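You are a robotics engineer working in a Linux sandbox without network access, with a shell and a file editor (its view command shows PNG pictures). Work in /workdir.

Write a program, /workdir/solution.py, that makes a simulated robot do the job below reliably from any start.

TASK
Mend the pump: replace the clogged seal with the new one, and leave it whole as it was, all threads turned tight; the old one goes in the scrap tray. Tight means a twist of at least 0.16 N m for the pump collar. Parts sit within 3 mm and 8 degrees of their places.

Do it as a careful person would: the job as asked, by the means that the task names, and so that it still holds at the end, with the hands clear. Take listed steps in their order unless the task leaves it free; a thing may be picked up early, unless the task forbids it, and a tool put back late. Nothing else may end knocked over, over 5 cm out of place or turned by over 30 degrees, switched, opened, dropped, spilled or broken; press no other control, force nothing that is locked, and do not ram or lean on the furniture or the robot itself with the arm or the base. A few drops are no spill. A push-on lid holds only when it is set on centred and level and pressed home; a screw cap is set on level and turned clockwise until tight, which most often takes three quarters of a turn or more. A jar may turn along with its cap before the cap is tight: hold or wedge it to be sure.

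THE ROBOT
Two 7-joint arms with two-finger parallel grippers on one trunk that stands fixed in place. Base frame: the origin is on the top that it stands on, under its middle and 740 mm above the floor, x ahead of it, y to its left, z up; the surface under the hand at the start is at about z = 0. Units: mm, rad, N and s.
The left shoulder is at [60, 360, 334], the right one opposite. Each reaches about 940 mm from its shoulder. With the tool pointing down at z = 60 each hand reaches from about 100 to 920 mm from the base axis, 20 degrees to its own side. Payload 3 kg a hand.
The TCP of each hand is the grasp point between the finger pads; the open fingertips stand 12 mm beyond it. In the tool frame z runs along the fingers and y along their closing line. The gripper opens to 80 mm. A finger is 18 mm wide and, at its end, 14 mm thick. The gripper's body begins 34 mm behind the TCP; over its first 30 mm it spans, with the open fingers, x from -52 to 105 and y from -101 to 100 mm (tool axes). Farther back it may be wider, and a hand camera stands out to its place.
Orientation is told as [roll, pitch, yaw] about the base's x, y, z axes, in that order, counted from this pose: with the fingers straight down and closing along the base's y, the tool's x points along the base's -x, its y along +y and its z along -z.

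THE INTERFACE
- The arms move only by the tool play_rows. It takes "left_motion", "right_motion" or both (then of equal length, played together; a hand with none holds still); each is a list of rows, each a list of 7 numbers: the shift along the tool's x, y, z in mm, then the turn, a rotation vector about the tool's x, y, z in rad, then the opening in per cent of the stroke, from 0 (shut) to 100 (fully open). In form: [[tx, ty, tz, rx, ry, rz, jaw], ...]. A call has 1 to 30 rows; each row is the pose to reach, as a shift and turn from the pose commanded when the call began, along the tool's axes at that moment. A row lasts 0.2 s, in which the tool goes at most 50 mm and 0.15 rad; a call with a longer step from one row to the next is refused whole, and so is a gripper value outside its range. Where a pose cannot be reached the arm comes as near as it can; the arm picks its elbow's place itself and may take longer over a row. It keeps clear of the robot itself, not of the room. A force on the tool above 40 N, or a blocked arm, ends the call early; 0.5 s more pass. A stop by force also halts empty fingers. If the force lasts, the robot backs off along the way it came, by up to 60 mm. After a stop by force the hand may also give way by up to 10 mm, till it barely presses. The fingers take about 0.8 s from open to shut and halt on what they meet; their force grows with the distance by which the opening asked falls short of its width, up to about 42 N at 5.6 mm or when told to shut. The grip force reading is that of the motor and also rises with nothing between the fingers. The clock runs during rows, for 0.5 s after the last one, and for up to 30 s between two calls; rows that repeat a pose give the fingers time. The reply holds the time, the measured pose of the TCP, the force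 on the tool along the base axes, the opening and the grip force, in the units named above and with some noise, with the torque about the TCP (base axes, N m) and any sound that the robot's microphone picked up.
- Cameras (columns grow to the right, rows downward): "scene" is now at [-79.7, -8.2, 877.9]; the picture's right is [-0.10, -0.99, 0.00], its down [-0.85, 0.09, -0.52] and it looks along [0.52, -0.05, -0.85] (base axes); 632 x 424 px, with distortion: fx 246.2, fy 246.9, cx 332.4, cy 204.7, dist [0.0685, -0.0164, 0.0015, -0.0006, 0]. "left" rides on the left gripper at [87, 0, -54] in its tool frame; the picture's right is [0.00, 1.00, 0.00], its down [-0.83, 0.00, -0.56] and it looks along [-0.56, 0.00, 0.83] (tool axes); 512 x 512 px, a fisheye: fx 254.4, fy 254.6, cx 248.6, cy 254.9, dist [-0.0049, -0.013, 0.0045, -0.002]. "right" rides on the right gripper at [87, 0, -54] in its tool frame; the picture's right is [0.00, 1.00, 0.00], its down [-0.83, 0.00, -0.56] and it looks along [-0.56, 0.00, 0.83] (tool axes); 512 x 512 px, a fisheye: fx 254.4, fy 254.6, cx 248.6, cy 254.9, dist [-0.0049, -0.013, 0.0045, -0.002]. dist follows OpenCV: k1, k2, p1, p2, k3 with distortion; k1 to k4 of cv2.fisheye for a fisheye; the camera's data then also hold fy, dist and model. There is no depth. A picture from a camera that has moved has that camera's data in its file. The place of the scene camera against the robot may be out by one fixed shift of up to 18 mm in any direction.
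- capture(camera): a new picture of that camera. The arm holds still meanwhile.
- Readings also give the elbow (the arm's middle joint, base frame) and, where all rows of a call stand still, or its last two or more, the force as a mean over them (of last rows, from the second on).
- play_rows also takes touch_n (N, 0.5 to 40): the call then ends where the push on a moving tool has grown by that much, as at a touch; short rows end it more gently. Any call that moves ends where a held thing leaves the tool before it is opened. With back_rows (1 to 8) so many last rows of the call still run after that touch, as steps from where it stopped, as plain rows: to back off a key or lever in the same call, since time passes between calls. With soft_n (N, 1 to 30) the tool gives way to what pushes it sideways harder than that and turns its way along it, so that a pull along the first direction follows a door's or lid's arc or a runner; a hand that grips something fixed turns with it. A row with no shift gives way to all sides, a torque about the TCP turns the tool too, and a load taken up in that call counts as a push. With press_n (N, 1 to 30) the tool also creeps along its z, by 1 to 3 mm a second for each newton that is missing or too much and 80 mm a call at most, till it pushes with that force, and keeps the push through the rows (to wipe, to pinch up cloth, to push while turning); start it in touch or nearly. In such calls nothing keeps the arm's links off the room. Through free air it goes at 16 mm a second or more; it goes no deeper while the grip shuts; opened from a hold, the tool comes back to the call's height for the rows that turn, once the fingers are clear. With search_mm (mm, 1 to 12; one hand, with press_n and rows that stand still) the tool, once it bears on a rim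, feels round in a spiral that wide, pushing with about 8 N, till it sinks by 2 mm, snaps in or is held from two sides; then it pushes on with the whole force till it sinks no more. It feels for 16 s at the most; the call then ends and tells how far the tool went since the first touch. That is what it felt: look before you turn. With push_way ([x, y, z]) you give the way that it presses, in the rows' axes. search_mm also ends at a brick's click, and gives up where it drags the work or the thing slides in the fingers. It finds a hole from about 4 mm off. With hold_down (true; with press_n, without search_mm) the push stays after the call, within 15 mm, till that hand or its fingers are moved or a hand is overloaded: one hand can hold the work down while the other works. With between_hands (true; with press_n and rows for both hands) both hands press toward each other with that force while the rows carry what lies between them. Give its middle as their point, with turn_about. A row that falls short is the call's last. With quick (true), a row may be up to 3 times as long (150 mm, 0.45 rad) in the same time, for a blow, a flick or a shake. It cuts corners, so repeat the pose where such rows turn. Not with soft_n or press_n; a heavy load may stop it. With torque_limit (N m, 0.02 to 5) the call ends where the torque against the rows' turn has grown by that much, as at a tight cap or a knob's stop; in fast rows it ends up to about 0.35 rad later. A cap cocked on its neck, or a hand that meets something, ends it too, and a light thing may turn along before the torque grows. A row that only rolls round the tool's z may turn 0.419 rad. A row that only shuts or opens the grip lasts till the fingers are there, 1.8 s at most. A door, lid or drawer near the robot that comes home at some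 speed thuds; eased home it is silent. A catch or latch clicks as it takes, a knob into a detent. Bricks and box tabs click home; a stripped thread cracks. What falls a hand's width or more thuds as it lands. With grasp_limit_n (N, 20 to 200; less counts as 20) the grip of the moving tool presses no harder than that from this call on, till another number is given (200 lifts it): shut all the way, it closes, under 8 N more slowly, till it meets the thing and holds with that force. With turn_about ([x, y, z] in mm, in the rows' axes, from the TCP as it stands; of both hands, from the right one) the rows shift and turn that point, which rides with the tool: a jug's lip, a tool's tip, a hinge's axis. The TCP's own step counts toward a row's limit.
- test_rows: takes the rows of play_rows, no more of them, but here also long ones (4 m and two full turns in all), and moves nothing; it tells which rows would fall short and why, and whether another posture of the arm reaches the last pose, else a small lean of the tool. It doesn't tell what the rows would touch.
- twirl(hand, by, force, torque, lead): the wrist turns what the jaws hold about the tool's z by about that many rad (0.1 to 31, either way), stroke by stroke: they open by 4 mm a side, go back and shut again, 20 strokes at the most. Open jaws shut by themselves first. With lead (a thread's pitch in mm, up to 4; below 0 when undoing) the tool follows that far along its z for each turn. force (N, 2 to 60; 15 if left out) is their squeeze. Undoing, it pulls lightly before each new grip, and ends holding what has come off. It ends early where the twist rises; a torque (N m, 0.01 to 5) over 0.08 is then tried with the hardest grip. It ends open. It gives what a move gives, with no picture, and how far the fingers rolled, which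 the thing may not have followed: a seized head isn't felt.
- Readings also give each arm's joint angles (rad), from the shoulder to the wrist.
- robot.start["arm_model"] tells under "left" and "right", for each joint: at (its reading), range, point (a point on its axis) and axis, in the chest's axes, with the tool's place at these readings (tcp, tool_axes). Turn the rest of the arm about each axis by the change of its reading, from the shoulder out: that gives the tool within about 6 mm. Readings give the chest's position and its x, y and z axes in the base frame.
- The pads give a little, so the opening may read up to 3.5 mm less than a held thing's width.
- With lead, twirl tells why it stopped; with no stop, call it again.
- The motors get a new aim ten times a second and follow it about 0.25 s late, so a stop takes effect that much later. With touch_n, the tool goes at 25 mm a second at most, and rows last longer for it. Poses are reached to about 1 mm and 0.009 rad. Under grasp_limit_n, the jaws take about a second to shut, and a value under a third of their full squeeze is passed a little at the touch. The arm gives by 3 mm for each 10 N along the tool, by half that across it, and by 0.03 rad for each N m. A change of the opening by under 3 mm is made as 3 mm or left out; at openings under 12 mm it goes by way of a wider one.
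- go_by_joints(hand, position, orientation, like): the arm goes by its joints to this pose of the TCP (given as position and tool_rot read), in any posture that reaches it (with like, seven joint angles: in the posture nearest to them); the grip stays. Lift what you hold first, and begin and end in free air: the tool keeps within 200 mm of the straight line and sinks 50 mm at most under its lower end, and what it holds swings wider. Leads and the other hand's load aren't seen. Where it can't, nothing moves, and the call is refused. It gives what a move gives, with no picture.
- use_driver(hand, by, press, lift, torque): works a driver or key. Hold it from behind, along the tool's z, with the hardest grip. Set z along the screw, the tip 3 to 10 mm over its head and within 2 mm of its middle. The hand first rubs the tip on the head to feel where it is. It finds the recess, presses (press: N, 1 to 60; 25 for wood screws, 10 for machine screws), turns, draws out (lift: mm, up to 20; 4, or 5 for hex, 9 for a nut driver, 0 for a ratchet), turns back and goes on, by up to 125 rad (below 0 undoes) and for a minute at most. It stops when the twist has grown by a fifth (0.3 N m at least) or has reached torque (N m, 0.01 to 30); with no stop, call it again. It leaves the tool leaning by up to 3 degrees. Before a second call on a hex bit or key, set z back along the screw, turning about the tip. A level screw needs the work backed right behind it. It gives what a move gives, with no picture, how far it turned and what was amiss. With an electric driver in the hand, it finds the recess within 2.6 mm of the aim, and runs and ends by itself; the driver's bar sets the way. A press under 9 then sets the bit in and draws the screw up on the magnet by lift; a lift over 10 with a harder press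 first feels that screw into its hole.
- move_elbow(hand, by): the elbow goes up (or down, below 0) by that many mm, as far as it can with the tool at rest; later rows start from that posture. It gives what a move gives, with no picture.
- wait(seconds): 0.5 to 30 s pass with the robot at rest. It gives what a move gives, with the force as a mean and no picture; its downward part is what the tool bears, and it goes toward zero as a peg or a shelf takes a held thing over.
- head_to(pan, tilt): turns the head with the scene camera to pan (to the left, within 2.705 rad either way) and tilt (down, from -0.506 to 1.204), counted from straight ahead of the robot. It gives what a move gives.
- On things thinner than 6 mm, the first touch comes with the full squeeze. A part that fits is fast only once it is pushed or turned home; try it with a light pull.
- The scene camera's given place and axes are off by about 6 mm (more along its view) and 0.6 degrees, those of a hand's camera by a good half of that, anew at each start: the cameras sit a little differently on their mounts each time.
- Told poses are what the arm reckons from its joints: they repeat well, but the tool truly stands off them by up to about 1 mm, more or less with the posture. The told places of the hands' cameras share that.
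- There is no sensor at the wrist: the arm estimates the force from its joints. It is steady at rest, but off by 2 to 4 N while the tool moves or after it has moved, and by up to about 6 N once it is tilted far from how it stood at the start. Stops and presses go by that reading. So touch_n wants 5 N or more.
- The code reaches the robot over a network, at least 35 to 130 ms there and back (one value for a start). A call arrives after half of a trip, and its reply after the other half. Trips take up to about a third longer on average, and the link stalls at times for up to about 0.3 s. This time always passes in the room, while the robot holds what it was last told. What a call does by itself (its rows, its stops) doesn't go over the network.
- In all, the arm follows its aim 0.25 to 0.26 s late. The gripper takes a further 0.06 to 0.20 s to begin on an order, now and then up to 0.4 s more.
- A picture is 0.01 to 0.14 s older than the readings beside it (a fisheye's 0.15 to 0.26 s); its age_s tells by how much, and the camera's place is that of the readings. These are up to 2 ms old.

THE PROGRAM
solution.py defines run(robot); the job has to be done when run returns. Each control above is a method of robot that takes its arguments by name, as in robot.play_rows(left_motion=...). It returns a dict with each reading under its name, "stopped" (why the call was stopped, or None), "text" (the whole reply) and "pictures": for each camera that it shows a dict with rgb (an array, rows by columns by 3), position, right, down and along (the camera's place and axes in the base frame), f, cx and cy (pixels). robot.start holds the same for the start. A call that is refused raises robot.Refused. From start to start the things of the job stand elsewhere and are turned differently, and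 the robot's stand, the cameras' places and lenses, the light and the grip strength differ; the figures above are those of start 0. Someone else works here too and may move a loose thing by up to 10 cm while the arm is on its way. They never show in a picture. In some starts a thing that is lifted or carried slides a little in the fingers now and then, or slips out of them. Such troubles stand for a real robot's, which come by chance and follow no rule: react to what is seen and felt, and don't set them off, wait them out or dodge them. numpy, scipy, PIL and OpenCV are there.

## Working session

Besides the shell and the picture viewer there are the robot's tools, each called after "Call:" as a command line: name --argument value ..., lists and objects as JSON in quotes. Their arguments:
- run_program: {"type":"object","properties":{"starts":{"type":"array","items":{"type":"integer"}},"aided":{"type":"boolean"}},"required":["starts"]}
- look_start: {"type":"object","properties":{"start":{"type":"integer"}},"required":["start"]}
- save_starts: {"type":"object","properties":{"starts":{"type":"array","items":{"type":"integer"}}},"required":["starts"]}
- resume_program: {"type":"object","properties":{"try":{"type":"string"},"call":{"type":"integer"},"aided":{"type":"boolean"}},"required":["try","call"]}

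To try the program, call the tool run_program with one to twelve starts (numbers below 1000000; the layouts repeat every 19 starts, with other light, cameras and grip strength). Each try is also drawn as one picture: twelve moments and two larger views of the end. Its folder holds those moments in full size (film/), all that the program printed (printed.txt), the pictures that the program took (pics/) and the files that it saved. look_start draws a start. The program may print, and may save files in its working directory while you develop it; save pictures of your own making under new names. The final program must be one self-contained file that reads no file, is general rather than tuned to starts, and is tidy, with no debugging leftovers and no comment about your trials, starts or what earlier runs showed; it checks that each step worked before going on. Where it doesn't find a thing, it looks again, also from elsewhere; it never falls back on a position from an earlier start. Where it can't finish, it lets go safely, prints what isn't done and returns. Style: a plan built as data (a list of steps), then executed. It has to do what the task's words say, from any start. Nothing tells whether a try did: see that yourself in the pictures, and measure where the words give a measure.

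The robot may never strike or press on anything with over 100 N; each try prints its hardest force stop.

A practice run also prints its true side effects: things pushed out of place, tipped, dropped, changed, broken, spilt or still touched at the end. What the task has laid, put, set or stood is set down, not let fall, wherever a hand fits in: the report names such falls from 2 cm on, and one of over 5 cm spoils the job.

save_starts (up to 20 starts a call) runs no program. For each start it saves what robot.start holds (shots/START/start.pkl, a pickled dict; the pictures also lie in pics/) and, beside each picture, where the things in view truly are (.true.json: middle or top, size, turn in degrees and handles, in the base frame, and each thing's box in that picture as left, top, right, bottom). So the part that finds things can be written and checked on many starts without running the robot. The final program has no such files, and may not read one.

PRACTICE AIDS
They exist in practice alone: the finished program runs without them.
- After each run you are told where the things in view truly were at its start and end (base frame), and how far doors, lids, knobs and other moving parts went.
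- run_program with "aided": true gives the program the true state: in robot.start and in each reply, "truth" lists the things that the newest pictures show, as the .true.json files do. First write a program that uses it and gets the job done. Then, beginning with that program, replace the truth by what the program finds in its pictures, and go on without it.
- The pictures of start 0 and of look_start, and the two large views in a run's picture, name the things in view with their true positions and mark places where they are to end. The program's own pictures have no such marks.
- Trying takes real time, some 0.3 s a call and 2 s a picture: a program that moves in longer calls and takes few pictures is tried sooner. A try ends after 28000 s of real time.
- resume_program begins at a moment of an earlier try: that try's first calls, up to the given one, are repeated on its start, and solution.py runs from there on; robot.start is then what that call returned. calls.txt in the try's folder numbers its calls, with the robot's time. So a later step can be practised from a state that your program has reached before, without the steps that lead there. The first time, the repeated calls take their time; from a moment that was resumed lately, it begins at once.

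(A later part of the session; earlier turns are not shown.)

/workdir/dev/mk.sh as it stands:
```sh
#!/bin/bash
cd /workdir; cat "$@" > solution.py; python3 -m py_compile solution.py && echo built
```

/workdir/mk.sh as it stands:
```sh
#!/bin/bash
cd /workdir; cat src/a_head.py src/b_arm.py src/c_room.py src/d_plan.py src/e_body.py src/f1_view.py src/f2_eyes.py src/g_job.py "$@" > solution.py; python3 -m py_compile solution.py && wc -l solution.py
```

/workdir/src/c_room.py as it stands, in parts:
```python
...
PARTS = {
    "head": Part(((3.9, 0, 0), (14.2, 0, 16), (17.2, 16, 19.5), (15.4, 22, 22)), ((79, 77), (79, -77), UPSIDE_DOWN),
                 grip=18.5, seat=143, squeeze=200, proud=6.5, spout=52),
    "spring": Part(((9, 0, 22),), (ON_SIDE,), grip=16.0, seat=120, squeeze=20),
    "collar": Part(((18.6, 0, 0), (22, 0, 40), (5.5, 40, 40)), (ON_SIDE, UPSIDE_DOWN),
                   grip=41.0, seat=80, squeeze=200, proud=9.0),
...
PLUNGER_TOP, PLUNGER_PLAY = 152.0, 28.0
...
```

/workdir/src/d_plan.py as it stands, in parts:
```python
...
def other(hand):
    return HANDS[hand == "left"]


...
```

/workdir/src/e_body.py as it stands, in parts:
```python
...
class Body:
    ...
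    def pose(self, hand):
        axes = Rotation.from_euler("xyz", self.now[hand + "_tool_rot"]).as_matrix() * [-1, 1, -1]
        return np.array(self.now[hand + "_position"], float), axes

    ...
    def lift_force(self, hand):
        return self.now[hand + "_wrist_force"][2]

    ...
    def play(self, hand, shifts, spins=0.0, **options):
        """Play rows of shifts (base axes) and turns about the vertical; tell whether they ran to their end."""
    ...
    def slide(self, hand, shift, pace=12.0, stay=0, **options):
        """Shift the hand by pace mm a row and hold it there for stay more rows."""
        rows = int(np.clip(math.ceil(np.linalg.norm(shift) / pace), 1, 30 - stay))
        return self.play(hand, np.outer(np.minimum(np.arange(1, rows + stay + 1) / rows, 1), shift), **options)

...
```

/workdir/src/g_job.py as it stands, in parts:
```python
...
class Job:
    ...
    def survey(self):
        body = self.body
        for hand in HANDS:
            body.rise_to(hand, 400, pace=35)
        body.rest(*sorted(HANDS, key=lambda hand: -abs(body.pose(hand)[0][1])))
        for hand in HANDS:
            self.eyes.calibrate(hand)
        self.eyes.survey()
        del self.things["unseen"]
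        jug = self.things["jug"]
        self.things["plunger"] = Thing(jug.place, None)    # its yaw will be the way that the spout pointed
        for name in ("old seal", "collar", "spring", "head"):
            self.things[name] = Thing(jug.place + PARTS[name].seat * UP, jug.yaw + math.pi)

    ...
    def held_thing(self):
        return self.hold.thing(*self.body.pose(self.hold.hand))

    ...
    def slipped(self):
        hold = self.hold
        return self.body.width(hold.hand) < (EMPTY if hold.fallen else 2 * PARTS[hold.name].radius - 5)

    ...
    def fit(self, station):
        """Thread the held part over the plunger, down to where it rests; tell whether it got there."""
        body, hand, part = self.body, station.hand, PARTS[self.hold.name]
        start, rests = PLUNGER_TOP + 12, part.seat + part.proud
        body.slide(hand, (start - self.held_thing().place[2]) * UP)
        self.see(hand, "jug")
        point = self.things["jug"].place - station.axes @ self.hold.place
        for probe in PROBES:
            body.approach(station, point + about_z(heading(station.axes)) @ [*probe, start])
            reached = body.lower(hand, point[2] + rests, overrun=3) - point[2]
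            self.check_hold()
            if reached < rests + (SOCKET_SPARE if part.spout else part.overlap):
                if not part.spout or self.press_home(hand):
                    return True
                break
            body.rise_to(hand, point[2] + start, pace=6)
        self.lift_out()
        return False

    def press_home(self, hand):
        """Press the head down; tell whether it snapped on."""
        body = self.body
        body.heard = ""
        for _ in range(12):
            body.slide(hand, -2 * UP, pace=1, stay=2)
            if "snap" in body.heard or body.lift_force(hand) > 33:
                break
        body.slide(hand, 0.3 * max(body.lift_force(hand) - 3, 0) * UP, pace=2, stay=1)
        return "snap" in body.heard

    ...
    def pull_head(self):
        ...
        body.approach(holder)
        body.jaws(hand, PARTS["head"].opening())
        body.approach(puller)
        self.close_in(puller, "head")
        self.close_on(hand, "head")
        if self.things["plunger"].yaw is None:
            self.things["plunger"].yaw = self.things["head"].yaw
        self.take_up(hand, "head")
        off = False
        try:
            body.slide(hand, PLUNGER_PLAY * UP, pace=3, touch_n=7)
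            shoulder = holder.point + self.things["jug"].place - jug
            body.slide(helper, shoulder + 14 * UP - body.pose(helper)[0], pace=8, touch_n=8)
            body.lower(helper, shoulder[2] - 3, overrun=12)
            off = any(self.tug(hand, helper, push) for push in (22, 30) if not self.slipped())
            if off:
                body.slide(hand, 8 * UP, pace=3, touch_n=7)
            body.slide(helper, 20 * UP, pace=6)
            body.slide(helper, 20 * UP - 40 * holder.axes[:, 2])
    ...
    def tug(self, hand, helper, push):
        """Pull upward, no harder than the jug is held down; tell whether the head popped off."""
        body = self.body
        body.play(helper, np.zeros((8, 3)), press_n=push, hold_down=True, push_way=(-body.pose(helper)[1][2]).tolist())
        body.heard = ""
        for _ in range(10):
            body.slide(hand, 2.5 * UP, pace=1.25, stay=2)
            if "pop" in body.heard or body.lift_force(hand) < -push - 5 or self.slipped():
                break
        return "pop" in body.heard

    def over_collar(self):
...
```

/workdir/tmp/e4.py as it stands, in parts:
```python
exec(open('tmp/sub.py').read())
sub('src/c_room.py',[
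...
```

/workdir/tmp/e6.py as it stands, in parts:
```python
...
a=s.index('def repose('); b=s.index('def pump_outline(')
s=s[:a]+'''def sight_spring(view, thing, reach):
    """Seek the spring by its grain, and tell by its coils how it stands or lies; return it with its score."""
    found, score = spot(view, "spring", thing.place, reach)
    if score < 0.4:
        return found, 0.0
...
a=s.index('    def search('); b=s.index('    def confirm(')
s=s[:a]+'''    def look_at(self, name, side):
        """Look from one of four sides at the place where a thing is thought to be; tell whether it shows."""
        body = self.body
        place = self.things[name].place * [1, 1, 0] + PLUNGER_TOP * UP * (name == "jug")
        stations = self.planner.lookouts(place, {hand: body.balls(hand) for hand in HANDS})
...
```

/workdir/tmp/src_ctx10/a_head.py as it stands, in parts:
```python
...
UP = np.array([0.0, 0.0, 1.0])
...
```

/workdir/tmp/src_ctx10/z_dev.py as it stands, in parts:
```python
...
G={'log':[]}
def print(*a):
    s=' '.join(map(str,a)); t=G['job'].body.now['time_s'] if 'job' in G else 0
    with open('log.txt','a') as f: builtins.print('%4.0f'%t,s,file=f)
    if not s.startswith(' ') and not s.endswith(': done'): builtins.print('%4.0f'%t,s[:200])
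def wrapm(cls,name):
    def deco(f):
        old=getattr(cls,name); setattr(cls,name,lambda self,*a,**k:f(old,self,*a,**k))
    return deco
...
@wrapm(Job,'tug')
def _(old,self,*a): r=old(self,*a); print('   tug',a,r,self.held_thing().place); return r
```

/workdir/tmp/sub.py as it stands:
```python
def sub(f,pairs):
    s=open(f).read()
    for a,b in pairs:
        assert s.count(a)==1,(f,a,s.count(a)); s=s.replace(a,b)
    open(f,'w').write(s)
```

```bash
cd /workdir && cut -c1-210 runs/044_start403/log.txt | grep -v "glance.*[0-9]$"; echo; grep -B12 -A8 "40 N\|force on" runs/044_start408/log.txt | cut -c1-200
```

```text
  18    afar ['new seal 0.98', 'tray 0.94', 'leaflet 0.63', 'jug 0.97'] [0. 0. 0.] {'new seal': array([126. ,  10.1,   0. ]), 'tray': array([ 105.7, -188.7,    0. ]), 'leaflet': array([286.1, 228.5,   0. ]), 'j
  18 look over the table: done
  21   station right [ 74.4 137.2 222. ] [90. 15.  0.]
  34    see #5 right jug True [ 69.2 149.9   0. ] shift [-5.3 12.7  0. ] err [-0.8 -0.1  0. ] yaw 181.8 [0.55] 
  34    afar ['leaflet 0.61', 'new seal 0.98', 'tray 0.94'] [-5.3 12.7  0. ] {'new seal': array([126. ,  10.1,   0. ]), 'tray': array([ 105.7, -188.7,    0. ]), 'leaflet': array([286.1, 228.5,   0. ]), 'jug': a
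  34 find the pump: done
  56   station left [ 28.  187.3  84.1] [-20. -58.  45.]
  69   station right [ 69.2 149.9 161.5] [-8. 15.  0.]
  78    see #7 right head True [ 69.1 150.1   0. ] shift [-0.   0.2  0. ] err [-0.9  0.1  0. ] yaw 180.1 [0.54] 
  84    lower right to 161.5: +0.1 [0.4, 1.8, 1.5]
  85    width 32.5
  93    lower left to 81.1: +8.0 [-1.2, -1.6, 3.1]
 110    tug ('right', 'left', 22) False [ 69.3 149.6 190.7]
 112    | play_rows heard: pop
 126    tug ('right', 'left', 30) False [ 70.  149.5 220.1]
 134    lower right to 161.5: +19.0 [0.7, 1.1, 2.2]
 135 pull the head off: the head does not come off
 166   station left [ 28.3 187.   84.5] [160.  45. -45.]
 178   station right [ 69.1 150.1 161.5] [-30.  15.   0.]
 187    see #9 right head False [ 69.1 150.1   0. ] shift [0. 0. 0.] err [-0.9  0.1  0. ] yaw -179.9 [0.25] 
 192    lower right to 161.5: -0.6 [0.4, 1.9, 1.5]
 194    width 33.3
 202    lower left to 81.5: +8.2 [0.3, -0.4, 2.5]
 218    tug ('right', 'left', 22) False [ 69.5 149.8 195.9]
 235    tug ('right', 'left', 30) False [ 70.4 149.2 219.9]
 243    lower right to 161.5: +1.4 [-0.7, 0.5, 3.4]
 244 pull the head off: the head does not come off
 276   station left [ 28.  187.5  84.1] [-20. -58.  45.]
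 288   station right [ 69.1 150.1 161.5] [-25.   0.   0.]
 297    see #11 right head True [ 70.  149.9   0. ] shift [ 0.9 -0.1  0. ] err [ 0.  -0.1  0. ] yaw -180.4 [0.38] 
 303    lower right to 161.5: +0.0 [0.4, 0.5, 0.9]
 304    width 33.8
 312    lower left to 81.1: +7.9 [-1.3, -2.6, 3.4]
 317    | play_rows stopped in row 4 (right hand): the held thing left the tool; the commanded pose is now the measured one
 317    tug ('right', 'left', 22) False [ 69.3 149.4 175.4]
 321 pull the head off: the head does not come off
 354   station left [ 29.4 130.7  84.1] [ 20. -58. -45.]
 365   station right [ 70.  149.9 161.5] [-10.  15.   0.]
 376    see #13 right head True [ 70.  149.9   0. ] shift [-0.1 -0.   0. ] err [-0.  -0.1  0. ] yaw 189.2 [0.32] 
 381    lower right to 161.5: -0.3 [-0.5, 0.4, 2.3]
 383    width 33.8
 390    lower left to 81.1: +8.5 [0.3, -1.4, 2.2]
 407    tug ('right', 'left', 22) False [ 70.  149.1 195.4]
 424    tug ('right', 'left', 30) False [ 71.  148.9 219.9]
 432    lower right to 161.5: +0.6 [0.0, 0.5, 2.1]
 433 pull the head off: the head does not come off
 462   station left [ 29.  168.3  84.1] [-20. -58.  45.]
 476   station right [ 70.  149.9 161.5] [-11.  15.   0.]
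 486    see #15 right head True [ 70.6 149.9   0. ] shift [0.6 0.  0. ] err [ 0.6 -0.1  0. ] yaw -182.4 [0.33] 
 491    lower right to 161.5: -0.4 [0.8, 2.0, 1.6]
 494    | play_rows stopped in row 1 (left hand): the force on the tool passed its limit at 40 N (the readings are from after the stop); the commanded pose is now the measured one
 494 pull the head off: the fingers closed to 27 mm on the head
 527   station left [ 29.5 187.4  84.1] [-20. -58.  45.]
 537   station right [ 70.6 149.9 161.5] [-7. 15.  0.]
 548    see #17 right head True [ 69.6 150.1   0. ] shift [-0.9  0.2  0. ] err [-0.4  0.1  0. ] yaw -193.3 [0.31] 
 553    lower right to 161.5: -0.3 [1.0, 2.6, 0.9]
 556 pull the head off: the fingers closed to 6 mm on the head
 579 Not done: pull the head off; set the head aside; set the spring aside; unscrew the collar; set the collar aside; put the clogged seal in the scrap tray; fit the new seal; set the collar on; turn the collar

 173    glance leaflet 0.68 new seal 0.98 tray 0.85
 174   station right [120.  100.4 121. ] [-155.    0.    0.]
 184    see #15 right collar True [119.9  99.4   0. ] shift [-0.  -1.1  0. ] err [-0.1 -0.6  0. ] yaw -0.1 [0.73] 
 191    lower right to 121.0: -1.0 [-1.5, -1.7, -0.7]
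 198    spin 4.00 of 4.00 True [120.   99.9 122.7] [0.16, -0.14, 0.01] [-0.7, -0.1, -0.4] z 80.0
 210    spin 4.01 of 4.00 True [120.   99.4 124.2] [0.3, -0.31, 0.0] [-0.8, -2.6, 1.0] z 81.9
 221    spin 4.00 of 4.00 True [120.  100.1 126.4] [0.26, -0.1, -0.03] [0.2, -3.0, -0.1] z 83.8
 233    spin 4.00 of 4.00 True [119.8  99.9 128. ] [0.32, -0.19, 0.07] [-0.4, -3.2, -0.6] z 85.7
 245    spin 4.00 of 4.00 True [119.9 100.3 130. ] [0.21, -0.07, 0.05] [-0.3, -2.8, 0.7] z 87.6
 250 unscrew the collar: done
 251    glance leaflet 0.26 new seal 1.00 tray 0.00
 251   station right [ 435.4 -255.3   41. ] [-36.   0.  -0.]
 262    | play_rows stopped in row 15 (right hand): the force on the tool passed its limit at 40 N (the readings are from after the stop); the commanded pose is now the measured one
 262    lower right to 41.0: -0.6 [-2.1, -0.9, 1.5]
 265    see #17 right collar True [ 435.7 -254.7    0. ] shift [ 0.6 -0.1  0. ] err [0.7 0.3 0. ]  [0.84] 
 265 set the collar aside: done
 267    glance leaflet 0.67 new seal 0.99 tray 0.85
 268   station right [119.9  99.4 121. ] [30.  0.  0.]
 276    see #19 right old seal True [119.9 100.1   0. ] shift [-0.   0.8  0. ] err [-0.1  0.1  0. ] yaw -0.1 [0.61] 
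 282    lower right to 121.0: -0.4 [-0.4, -2.8, -1.3]
 284    width 25.1
```

View /workdir/runs/044_start403/film.png

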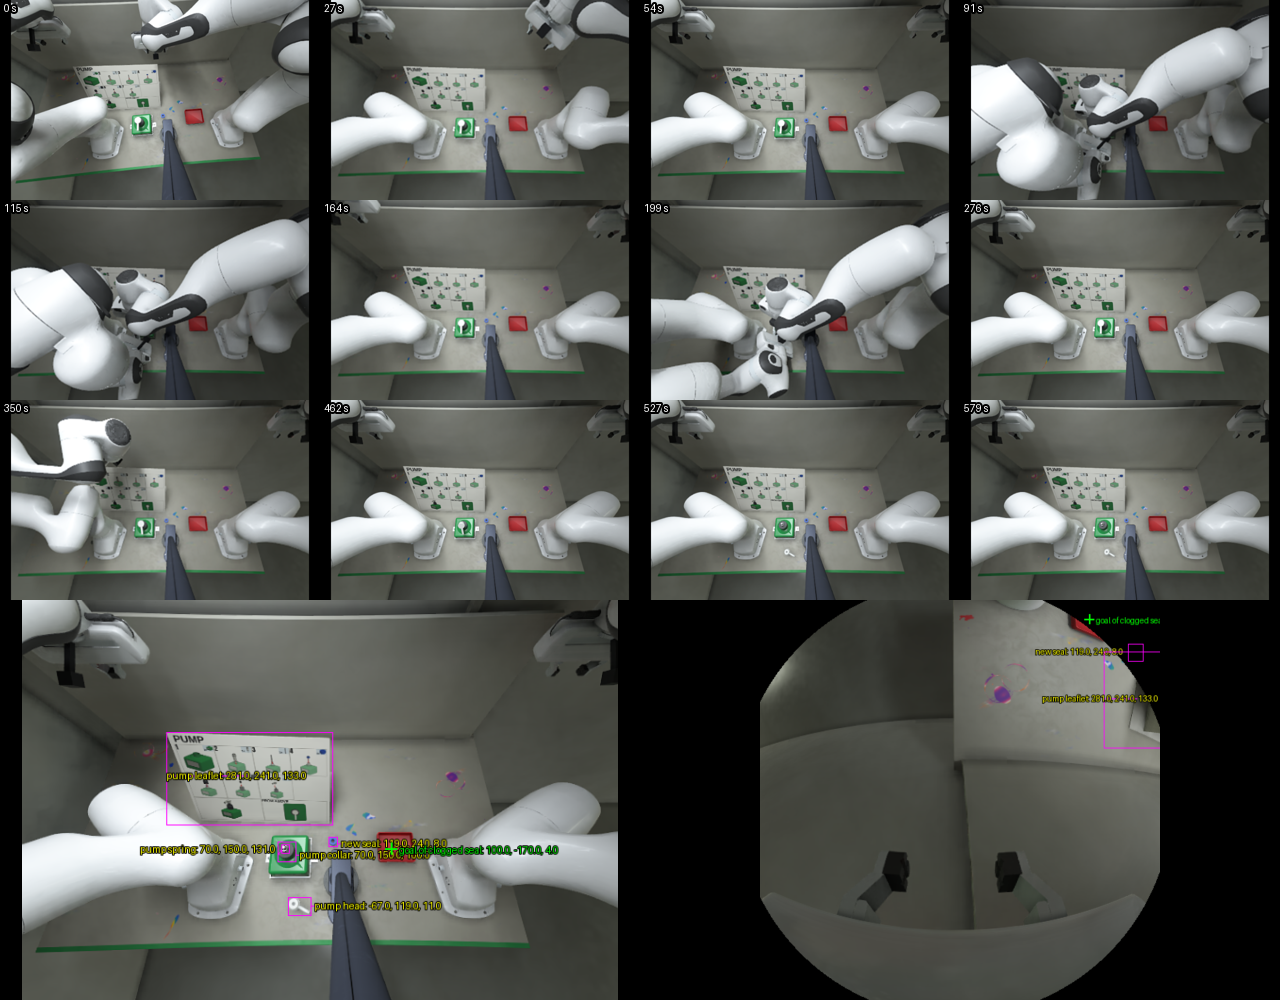

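```bash
cd /workdir && grep -l "pressed False" runs/0[2-4]*/log.txt; grep -h "pressed True" runs/0[34]*/log.txt | wc -l; cat > tmp/e5.py <<'EOF'
exec(open('tmp/sub.py').read())
sub('src/g_job.py',[
('''        body.slide(hand, (start - self.held_thing().place[2]) * UP)
''','''        body.heard = ""
        body.slide(hand, (start - self.held_thing().place[2]) * UP)
'''),
('''        body = self.body
        body.heard = ""
        for _ in range(12):
            body.slide(hand, -2 * UP, pace=1, stay=2)
            if "snap" in body.heard or body.lift_force(hand) > 33:
                break
''','''        body = self.body
        for _ in range(12):
            if "snap" in body.heard or body.lift_force(hand) > 33:
                break
            body.slide(hand, -2 * UP, pace=1, stay=2)
'''),
('''        off = False
        try:
''','''        off, body.heard = False, ""
        try:
'''),
('''        """Pull upward, no harder than the jug is held down; tell whether the head popped off."""
        body = self.body
        body.play(helper, np.zeros((8, 3)), press_n=push, hold_down=True, push_way=(-body.pose(helper)[1][2]).tolist())
        body.heard = ""
        for _ in range(10):
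            body.slide(hand, 2.5 * UP, pace=1.25, stay=2)
            if "pop" in body.heard or body.lift_force(hand) < -push - 5 or self.slipped():
                break
        return "pop" in body.heard
''','''        """Pull upward, no harder than the jug is held down; tell whether the head came off."""
        body = self.body
        body.play(helper, np.zeros((8, 3)), press_n=push, hold_down=True, push_way=(-body.pose(helper)[1][2]).tolist())
        for _ in range(16):
            if "pop" in body.heard or body.lift_force(hand) < -push - 5 or self.slipped():
                break
            if self.held_thing().place[2] > PARTS["head"].seat + PLUNGER_PLAY + 9:    # it is free, or the jug follows it
                return body.lift_force(hand) > -9 and body.lift_force(helper) > push / 2
            body.slide(hand, 2.5 * UP, pace=1.25, stay=2)
        return "pop" in body.heard
''')])
sub('src/z_dev.py',[('''print('   tug',a,r,self.held_thing().place)''','''print('   tug',a,r,self.held_thing().place,self.body.lift_force(a[0]),self.body.lift_force(a[1]))''')])
EOF
python3 tmp/e5.py; ./mk.sh src/z_dev.py; grep -h "tug.* True" runs/0[34]*/log.txt | awk '{print $NF}' | tr -d ']' | sort -n | awk '{a[NR]=$1} END{print NR, a[1],a[int(NR*.1)],a[int(NR/2)],a[int(NR*.9)],a[NR]}'
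```

```text
runs/030_start300/log.txt
82
2084 solution.py
114   183.9 186.1 188.2
```

```bash
cd /workdir && cat > src/z_t4.py <<'EOF'

@wrapm(Body,'slide')
def _(old,self,hand,shift,*a,**k):
    r=old(self,hand,shift,*a,**k); j=G['job']
    if j.hold and j.hold.name=='head' and k.get('stay')==2: print('F %.1f %.1f %.1f'%(j.held_thing().place[2],self.lift_force(hand),self.lift_force(other(hand))),self.heard)
    return r
PLAN=PLAN[:3]+[PLAN[12]]
EOF
./mk.sh src/z_dev.py src/z_t4.py
```

```text
2091 solution.py
```

Call:
run_program --starts '[403,386,414,415,416,417,418,419,420,421,422,423]' --aided true

```text
start 403: the program ran to its end; ended at 156 s after 100 calls; force stops 0; side effects: none; picture: runs/045_start403/film.png
truly, at the start (base frame, mm): new seal middle [119.0, 24.0, 8.0], turned 4.0 degrees; pump collar middle [70.0, 150.0, 100.0], turned -90.0 degrees; pump head middle [52.0, 150.0, 154.0], turned -90.0 degrees; scrap tray top [100.0, -170.0, 4.0], turned -90.0 degrees; pump leaflet middle [281.0, 241.0, 133.0], turned -92.0 degrees; green paint jug middle [70.0, 150.0, 46.0], turned -90.0 degrees
truly, at the end (base frame, mm): new seal middle [119.0, 24.0, 8.0], turned 4.0 degrees; pump spring middle [70.0, 150.0, 131.0], turned -90.0 degrees; pump collar middle [70.0, 150.0, 100.0], turned -90.0 degrees; pump head middle [53.0, 150.0, 154.0], turned -90.0 degrees; scrap tray top [100.0, -170.0, 4.0], turned -90.0 degrees; green paint jug middle [70.0, 150.0, 46.0], turned -90.0 degrees; pump leaflet middle [281.0, 241.0, 133.0], turned -92.0 degrees; scrap tray middle [100.0, -170.0, 13.0], turned -90.0 degrees
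  94 F 173.0 -0.4 26.2 
  95 F 174.2 -3.5 20.1 
  97 F 174.4 -13.8 20.0 
  98 F 175.5 -15.8 24.0 
 100 F 183.4 0.6 24.8 heard: pop
 144 F 147.8 12.9 -1.0 
 146 F 147.0 13.9 -1.0 
 147 F 146.2 17.3 -1.0 
 149 F 144.4 17.0 -1.0 
 150 F 141.9 17.2 -1.0 heard: snap
 155 The pump is mended.

start 386: the program ran to its end; ended at 151 s after 97 calls; force stops 0; side effects: none; picture: runs/045_start386/film.png
truly, at the start (base frame, mm): new seal middle [140.0, -11.0, 8.0], turned 129.0 degrees; pump collar middle [120.0, 200.0, 100.0], turned -90.0 degrees; pump head middle [102.0, 200.0, 154.0], turned -90.0 degrees; scrap tray top [150.0, -120.0, 4.0], turned -90.0 degrees
truly, at the end (base frame, mm): new seal middle [140.0, -11.0, 8.0], turned 129.0 degrees; pump collar middle [120.0, 200.0, 100.0], turned -90.0 degrees; pump head middle [102.0, 200.0, 153.0], turned -90.0 degrees; scrap tray top [150.0, -120.0, 4.0], turned -90.0 degrees; green paint jug middle [120.0, 200.0, 46.0], turned -90.0 degrees; pump leaflet middle [324.0, 182.0, 133.0], turned -94.0 degrees; scrap tray middle [150.0, -120.0, 13.0], turned -90.0 degrees
  89 F 174.3 0.0 22.3 
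  90 F 174.4 -7.6 22.2 
  92 F 175.0 -19.0 23.4 
  93 F 177.4 -18.8 23.0 
  95 F 184.5 1.2 22.3 heard: pop
 137 F 148.9 9.8 -1.0 
 139 F 148.1 13.4 -0.8 
 140 F 147.4 16.3 -1.0 
 142 F 146.8 20.5 -1.1 
 143 F 144.3 19.2 -1.0 
 144 F 142.1 20.2 -1.1 heard: snap
 151 The pump is mended.

start 414: the program ran to its end; ended at 144 s after 95 calls; force stops 0; side effects: none; picture: runs/045_start414/film.png
truly, at the start (base frame, mm): new seal middle [246.0, -9.0, 8.0], turned -35.0 degrees; pump collar middle [170.0, 100.0, 100.0], turned -90.0 degrees; pump head middle [152.0, 100.0, 154.0], turned -90.0 degrees; scrap tray top [200.0, -220.0, 4.0], turned -90.0 degrees; pump leaflet middle [463.0, -10.0, 133.0], turned -77.0 degrees; green paint jug middle [170.0, 100.0, 46.0], turned -90.0 degrees; scrap tray middle [200.0, -220.0, 13.0], turned -90.0 degrees
truly, at the end (base frame, mm): new seal middle [246.0, -9.0, 8.0], turned -35.0 degrees; pump spring middle [170.0, 100.0, 131.0], turned -90.0 degrees; pump collar middle [170.0, 100.0, 100.0], turned -90.0 degrees; pump head middle [152.0, 99.0, 154.0], turned -90.0 degrees; scrap tray top [200.0, -220.0, 4.0], turned -90.0 degrees; green paint jug middle [170.0, 100.0, 46.0], turned -90.0 degrees; pump leaflet middle [463.0, -10.0, 133.0], turned -77.0 degrees; scrap tray middle [200.0, -220.0, 13.0], turned -90.0 degrees
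  87 F 173.2 -0.1 23.3 
  89 F 174.3 -3.1 23.3 
  90 F 174.5 -12.5 23.3 
  91 F 175.1 -18.3 23.3 
  93 F 178.3 -19.3 23.0 
  94 F 185.8 0.0 22.3 heard: pop
 129 F 149.4 5.3 0.3 
 130 F 149.0 7.0 0.4 
 132 F 148.4 12.6 0.3 
 133 F 147.9 14.6 0.4 
 134 F 147.0 17.5 0.2 
 136 F 146.5 23.0 0.2 
 137 F 144.0 20.2 0.3 
 138 F 142.2 20.7 0.4 heard: snap
 144 The pump is mended.

start 415: the program ran to its end; ended at 127 s after 85 calls; force stops 0; side effects: none; picture: runs/045_start415/film.png
truly, at the start (base frame, mm): new seal middle [108.0, -29.0, 8.0], turned 61.0 degrees; pump collar middle [170.0, 150.0, 100.0], turned -90.0 degrees; pump head middle [152.0, 150.0, 154.0], turned -90.0 degrees; scrap tray top [145.0, -147.0, 4.0], turned -19.0 degrees; pump leaflet middle [456.0, 84.0, 133.0], turned -90.0 degrees; green paint jug middle [170.0, 150.0, 46.0], turned -90.0 degrees
truly, at the end (base frame, mm): pump plunger middle [169.0, 149.0, 105.0], turned -89.0 degrees; new seal middle [108.0, -29.0, 8.0], turned 61.0 degrees; pump spring middle [170.0, 150.0, 131.0], turned -90.0 degrees; pump collar middle [170.0, 150.0, 100.0], turned -90.0 degrees; pump head middle [152.0, 149.0, 154.0], turned -90.0 degrees; scrap tray top [145.0, -147.0, 4.0], turned -19.0 degrees; green paint jug middle [170.0, 150.0, 46.0], turned -90.0 degrees; pump leaflet middle [456.0, 84.0, 133.0], turned -90.0 degrees; scrap tray middle [145.0, -147.0, 13.0], turned -19.0 degrees
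  86 F 173.2 -2.0 22.5 
  87 F 175.2 -4.3 22.7 
  89 F 175.2 -13.7 22.6 
  90 F 175.8 -20.0 22.4 
  92 F 178.0 -21.5 22.0 
  93 F 186.4 0.3 21.9 heard: pop
 112 F 149.5 4.1 -1.0 
 113 F 149.3 7.9 -1.0 
 115 F 149.0 9.6 -1.0 
 116 F 148.5 13.3 -1.0 
 117 F 148.0 15.9 -0.9 
 119 F 146.9 18.9 -0.9 
 120 F 146.7 22.9 -1.0 
 122 F 142.8 19.9 -1.0 heard: snap
 127 The pump is mended.

start 416: the program ran to its end; ended at 122 s after 86 calls; force stops 0; side effects: none; picture: runs/045_start416/film.png
truly, at the start (base frame, mm): new seal middle [136.0, -55.0, 8.0], turned 124.0 degrees; pump collar middle [120.0, 100.0, 100.0], turned -90.0 degrees; pump head middle [102.0, 100.0, 154.0], turned -90.0 degrees; scrap tray top [150.0, -220.0, 4.0], turned -90.0 degrees; pump leaflet middle [402.0, 53.0, 133.0], turned -79.0 degrees
truly, at the end (base frame, mm): new seal middle [136.0, -55.0, 8.0], turned 124.0 degrees; pump spring middle [120.0, 100.0, 131.0], turned -90.0 degrees; pump collar middle [120.0, 100.0, 100.0], turned -90.0 degrees; pump head middle [103.0, 99.0, 155.0], turned -90.0 degrees; scrap tray top [150.0, -220.0, 4.0], turned -90.0 degrees; green paint jug middle [120.0, 100.0, 46.0], turned -90.0 degrees; pump leaflet middle [402.0, 53.0, 133.0], turned -79.0 degrees; scrap tray middle [150.0, -220.0, 13.0], turned -90.0 degrees
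  86 F 173.2 -2.0 23.0 
  87 F 174.2 -6.1 23.1 
  89 F 174.3 -14.3 23.2 
  90 F 175.6 -18.3 23.0 
  92 F 183.7 -1.4 22.7 heard: pop
 111 F 148.3 7.6 1.8 
 112 F 147.2 10.7 1.8 
 114 F 147.0 13.4 1.8 
 115 F 146.5 15.6 1.8 
 116 F 143.3 15.4 1.7 heard: snap
 122 The pump is mended.

start 417: the program ran to its end; ended at 125 s after 83 calls; force stops 0; side effects: none; picture: runs/045_start417/film.png
truly, at the start (base frame, mm): new seal middle [128.0, 0.0, 8.0], turned -46.0 degrees; pump collar middle [170.0, 150.0, 100.0], turned -90.0 degrees; pump head middle [152.0, 150.0, 154.0], turned -90.0 degrees; scrap tray top [200.0, -170.0, 4.0], turned -90.0 degrees; pump leaflet middle [460.0, 69.0, 133.0], turned -94.0 degrees
truly, at the end (base frame, mm): pump plunger middle [169.0, 149.0, 105.0], turned -88.0 degrees; new seal middle [128.0, 0.0, 8.0], turned -46.0 degrees; pump spring middle [169.0, 150.0, 131.0], turned -90.0 degrees; pump collar middle [170.0, 150.0, 100.0], turned -90.0 degrees; pump head middle [152.0, 149.0, 154.0], turned -90.0 degrees; scrap tray top [200.0, -170.0, 4.0], turned -90.0 degrees; green paint jug middle [170.0, 150.0, 46.0], turned -90.0 degrees; pump leaflet middle [460.0, 69.0, 133.0], turned -94.0 degrees; scrap tray middle [200.0, -170.0, 13.0], turned -90.0 degrees
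  86 F 172.9 -2.9 21.7 
  87 F 174.1 -5.7 21.7 
  89 F 174.4 -14.2 21.8 
  90 F 174.8 -20.0 21.9 
  91 F 175.8 -24.0 22.3 
  93 F 187.2 -0.4 20.4 heard: pop
 111 F 148.6 8.3 0.0 
 112 F 148.2 11.6 0.0 
 114 F 147.9 14.5 -0.1 
 115 F 147.0 18.6 0.0 
 116 F 146.6 21.3 -0.1 
 118 F 143.8 19.3 0.0 
 119 F 142.1 20.3 -0.1 heard: snap
 125 The pump is mended.

start 418: the program ran to its end; ended at 155 s after 99 calls; force stops 0; side effects: none; picture: runs/045_start418/film.png
truly, at the start (base frame, mm): new seal middle [139.0, -52.0, 8.0], turned 20.0 degrees; pump collar middle [120.0, 100.0, 100.0], turned -90.0 degrees; pump head middle [102.0, 100.0, 154.0], turned -90.0 degrees; scrap tray top [150.0, -220.0, 4.0], turned -90.0 degrees; pump leaflet middle [409.0, 199.0, 133.0], turned -87.0 degrees; scrap tray middle [150.0, -220.0, 13.0], turned -90.0 degrees
truly, at the end (base frame, mm): new seal middle [139.0, -52.0, 8.0], turned 20.0 degrees; pump spring middle [119.0, 100.0, 131.0], turned -90.0 degrees; pump collar middle [120.0, 100.0, 100.0], turned -90.0 degrees; pump head middle [102.0, 99.0, 154.0], turned -90.0 degrees; scrap tray top [150.0, -220.0, 4.0], turned -90.0 degrees; green paint jug middle [120.0, 100.0, 46.0], turned -90.0 degrees; pump leaflet middle [409.0, 199.0, 133.0], turned -87.0 degrees; scrap tray middle [150.0, -220.0, 13.0], turned -90.0 degrees
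  90 F 173.6 -1.2 22.8 
  92 F 174.3 -7.2 22.8 
  93 F 174.4 -13.2 22.9 
  94 F 175.2 -18.8 23.7 
  96 F 178.1 -19.4 22.0 
  97 F 186.5 -0.6 20.8 heard: pop
 139 F 149.1 4.8 2.2 
 140 F 148.7 8.8 2.3 
 141 F 148.5 11.7 2.3 
 143 F 147.8 15.1 2.3 
 144 F 147.3 18.2 2.3 
 146 F 146.1 20.7 2.3 
 147 F 146.0 25.5 2.3 
 148 F 142.4 20.5 2.3 heard: snap
 154 The pump is mended.

start 419: the program ran to its end; ended at 121 s after 82 calls; force stops 0; side effects: none; picture: runs/045_start419/film.png
truly, at the start (base frame, mm): new seal middle [207.0, -168.0, 8.0], turned -105.0 degrees; pump collar middle [170.0, 50.0, 100.0], turned -90.0 degrees; pump head middle [152.0, 50.0, 154.0], turned -90.0 degrees; scrap tray top [200.0, -270.0, 4.0], turned -90.0 degrees; pump leaflet middle [367.0, 84.0, 133.0], turned -87.0 degrees; scrap tray middle [200.0, -270.0, 13.0], turned -90.0 degrees; green paint jug middle [170.0, 50.0, 46.0], turned -90.0 degrees
truly, at the end (base frame, mm): new seal middle [207.0, -168.0, 8.0], turned -105.0 degrees; pump spring middle [170.0, 51.0, 131.0], turned -90.0 degrees; pump collar middle [170.0, 51.0, 100.0], turned -90.0 degrees; pump head middle [152.0, 51.0, 154.0], turned -90.0 degrees; scrap tray top [200.0, -270.0, 4.0], turned -90.0 degrees; green paint jug middle [170.0, 51.0, 46.0], turned -90.0 degrees; pump leaflet middle [367.0, 84.0, 133.0], turned -87.0 degrees; scrap tray middle [200.0, -270.0, 13.0], turned -90.0 degrees
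  81 F 173.7 0.0 21.8 
  83 F 174.2 -6.6 21.9 
  84 F 174.3 -16.5 21.9 
  86 F 176.4 -19.1 21.8 
  88 F 182.5 0.4 21.4 heard: pop
 108 F 148.9 6.2 0.3 
 109 F 148.8 8.5 0.2 
 110 F 147.9 14.1 0.3 
 112 F 147.1 17.8 0.3 
 113 F 146.6 20.9 0.2 
 114 F 143.7 19.3 0.2 
 116 F 142.0 21.0 0.3 heard: snap
 121 The pump is mended.

start 420: the program ran to its end; ended at 122 s after 84 calls; force stops 0; side effects: none; picture: runs/045_start420/film.png
truly, at the start (base frame, mm): new seal middle [245.0, -29.0, 8.0], turned -154.0 degrees; pump collar middle [170.0, 100.0, 100.0], turned -90.0 degrees; pump head middle [152.0, 100.0, 154.0], turned -90.0 degrees; scrap tray top [205.0, -137.0, 4.0], turned 97.0 degrees; pump leaflet middle [434.0, 31.0, 133.0], turned -85.0 degrees
truly, at the end (base frame, mm): pump plunger middle [170.0, 100.0, 105.0], turned -90.0 degrees; new seal middle [245.0, -29.0, 8.0], turned -154.0 degrees; pump spring middle [170.0, 100.0, 131.0], turned -90.0 degrees; pump collar middle [170.0, 100.0, 100.0], turned -90.0 degrees; pump head middle [152.0, 99.0, 154.0], turned -90.0 degrees; scrap tray top [205.0, -137.0, 4.0], turned 97.0 degrees; green paint jug middle [170.0, 100.0, 46.0], turned -90.0 degrees; pump leaflet middle [434.0, 31.0, 133.0], turned -85.0 degrees; scrap tray middle [205.0, -137.0, 13.0], turned 97.0 degrees
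  84 F 173.7 -2.5 22.0 
  85 F 173.9 -8.3 22.0 
  86 F 173.8 -19.0 22.1 
  88 F 176.6 -19.7 22.2 
  89 F 183.6 -2.2 22.0 heard: pop
 110 F 148.4 4.1 -1.5 
 111 F 147.8 9.0 -1.5 
 113 F 147.2 11.9 -1.6 
 114 F 146.4 15.1 -1.6 
 115 F 145.6 19.1 -1.6 
 117 F 142.8 16.9 -1.6 heard: snap
 122 The pump is mended.

start 421: the program ran to its end; ended at 145 s after 92 calls; force stops 0; side effects: none; picture: runs/045_start421/film.png
truly, at the start (base frame, mm): new seal middle [162.0, -59.0, 8.0], turned -179.0 degrees; pump collar middle [170.0, 150.0, 100.0], turned -90.0 degrees; pump head middle [152.0, 150.0, 154.0], turned -90.0 degrees; scrap tray top [166.0, -143.0, 4.0], turned -180.0 degrees; pump leaflet middle [359.0, 87.0, 133.0], turned -93.0 degrees; green paint jug middle [170.0, 150.0, 46.0], turned -90.0 degrees; scrap tray middle [166.0, -143.0, 13.0], turned -180.0 degrees
truly, at the end (base frame, mm): pump plunger middle [170.0, 150.0, 105.0], turned -90.0 degrees; new seal middle [162.0, -59.0, 8.0], turned -179.0 degrees; pump spring middle [170.0, 150.0, 131.0], turned -90.0 degrees; pump collar middle [170.0, 150.0, 100.0], turned -90.0 degrees; pump head middle [152.0, 150.0, 155.0], turned -90.0 degrees; scrap tray top [166.0, -143.0, 4.0], turned -180.0 degrees; green paint jug middle [170.0, 150.0, 46.0], turned -90.0 degrees; pump leaflet middle [359.0, 87.0, 133.0], turned -93.0 degrees; scrap tray middle [166.0, -143.0, 13.0], turned -180.0 degrees
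  88 F 173.3 0.4 22.8 
  89 F 174.2 -0.2 23.0 
  91 F 174.4 -11.3 23.0 
  92 F 175.9 -14.7 23.1 
  94 F 183.6 1.9 23.0 heard: pop
 133 F 148.8 7.3 -0.1 
 134 F 148.1 9.6 -0.2 
 136 F 147.4 14.4 -0.2 
 137 F 147.1 16.5 -0.1 
 138 F 146.3 19.4 -0.1 
 140 F 143.4 18.6 -0.1 heard: snap
 145 The pump is mended.

start 422: the program ran to its end; ended at 145 s after 100 calls; force stops 0; side effects: none; picture: runs/045_start422/film.png
truly, at the start (base frame, mm): new seal middle [119.0, 24.0, 8.0], turned 4.0 degrees; pump collar middle [70.0, 150.0, 100.0], turned -90.0 degrees; pump head middle [52.0, 150.0, 154.0], turned -90.0 degrees; scrap tray top [100.0, -170.0, 4.0], turned -90.0 degrees; pump leaflet middle [281.0, 241.0, 133.0], turned -92.0 degrees; green paint jug middle [70.0, 150.0, 46.0], turned -90.0 degrees
truly, at the end (base frame, mm): pump plunger middle [70.0, 150.0, 105.0], turned -90.0 degrees; new seal middle [119.0, 24.0, 8.0], turned 4.0 degrees; pump spring middle [70.0, 150.0, 131.0], turned -90.0 degrees; pump collar middle [70.0, 150.0, 100.0], turned -90.0 degrees; pump head middle [52.0, 150.0, 155.0], turned -90.0 degrees; scrap tray top [100.0, -170.0, 4.0], turned -90.0 degrees; green paint jug middle [70.0, 150.0, 46.0], turned -90.0 degrees; pump leaflet middle [281.0, 241.0, 133.0], turned -92.0 degrees; scrap tray middle [100.0, -170.0, 13.0], turned -90.0 degrees
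  89 F 173.0 -2.1 23.5 
  90 F 174.5 -5.3 23.5 
  91 F 174.7 -14.9 23.7 
  93 F 176.6 -15.4 23.6 
  94 F 183.6 -1.6 23.5 heard: pop
 134 F 148.7 4.8 0.2 
 135 F 148.5 7.3 0.1 
 137 F 147.2 11.6 0.1 
 138 F 146.3 15.3 0.2 
 139 F 143.9 13.7 0.2 heard: snap
 144 The pump is mended.

start 423: the program ran to its end; ended at 133 s after 83 calls; force stops 0; side effects: none; picture: runs/045_start423/film.png
truly, at the start (base frame, mm): new seal middle [179.0, -12.0, 8.0], turned 19.0 degrees; pump collar middle [170.0, 150.0, 100.0], turned -90.0 degrees; pump head middle [152.0, 150.0, 154.0], turned -90.0 degrees; scrap tray top [138.0, -142.0, 4.0], turned -21.0 degrees; pump leaflet middle [447.0, 143.0, 133.0], turned -107.0 degrees
truly, at the end (base frame, mm): pump plunger middle [170.0, 149.0, 105.0], turned -89.0 degrees; new seal middle [179.0, -12.0, 8.0], turned 19.0 degrees; pump spring middle [170.0, 150.0, 131.0], turned -90.0 degrees; pump collar middle [170.0, 150.0, 100.0], turned -90.0 degrees; pump head middle [152.0, 149.0, 154.0], turned -90.0 degrees; scrap tray top [138.0, -142.0, 4.0], turned -21.0 degrees; green paint jug middle [170.0, 150.0, 46.0], turned -90.0 degrees; pump leaflet middle [447.0, 143.0, 133.0], turned -107.0 degrees; scrap tray middle [138.0, -142.0, 13.0], turned -21.0 degrees
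  90 F 173.5 -4.4 20.3 
  91 F 174.5 -8.1 23.3 
  93 F 174.6 -15.8 24.5 
  94 F 175.4 -22.9 20.4 
  96 F 180.6 -1.3 20.2 heard: pop
 117 F 149.4 3.9 -2.1 
 118 F 149.0 7.0 -2.2 
 120 F 148.5 10.1 -2.1 
 121 F 147.9 13.2 -2.2 
 123 F 147.5 15.3 -2.1 
 124 F 146.8 18.8 -2.2 
 126 F 145.9 22.2 -2.1 
 127 F 142.6 18.6 -2.1 heard: snap
 133 The pump is mended.
```

```bash
cd /workdir; ls; cat mk.sh; wc -l src/*.py; ls runs | tail -5
```

```text
__pycache__
dev
mk.sh
pics
runs
shots
solution.py
src
start0
tmp
#!/bin/bash
cd /workdir; cat src/a_head.py src/b_arm.py src/c_room.py src/d_plan.py src/e_body.py src/f1_view.py src/f2_eyes.py src/g_job.py "$@" > solution.py; python3 -m py_compile solution.py && wc -l solution.py
    88 src/a_head.py
   132 src/b_arm.py
   176 src/c_room.py
   456 src/d_plan.py
   153 src/e_body.py
   349 src/f1_view.py
   153 src/f2_eyes.py
    78 src/f_aided.py
   493 src/g_job.py
    84 src/z_dev.py
    25 src/z_drop.py
    21 src/z_drop2.py
    17 src/z_lie.py
    19 src/z_res.py
     6 src/z_t1.py
    17 src/z_t2.py
    29 src/z_t3.py
     7 src/z_t4.py
  2303 total
045_start419
045_start420
045_start421
045_start422
045_start423
```

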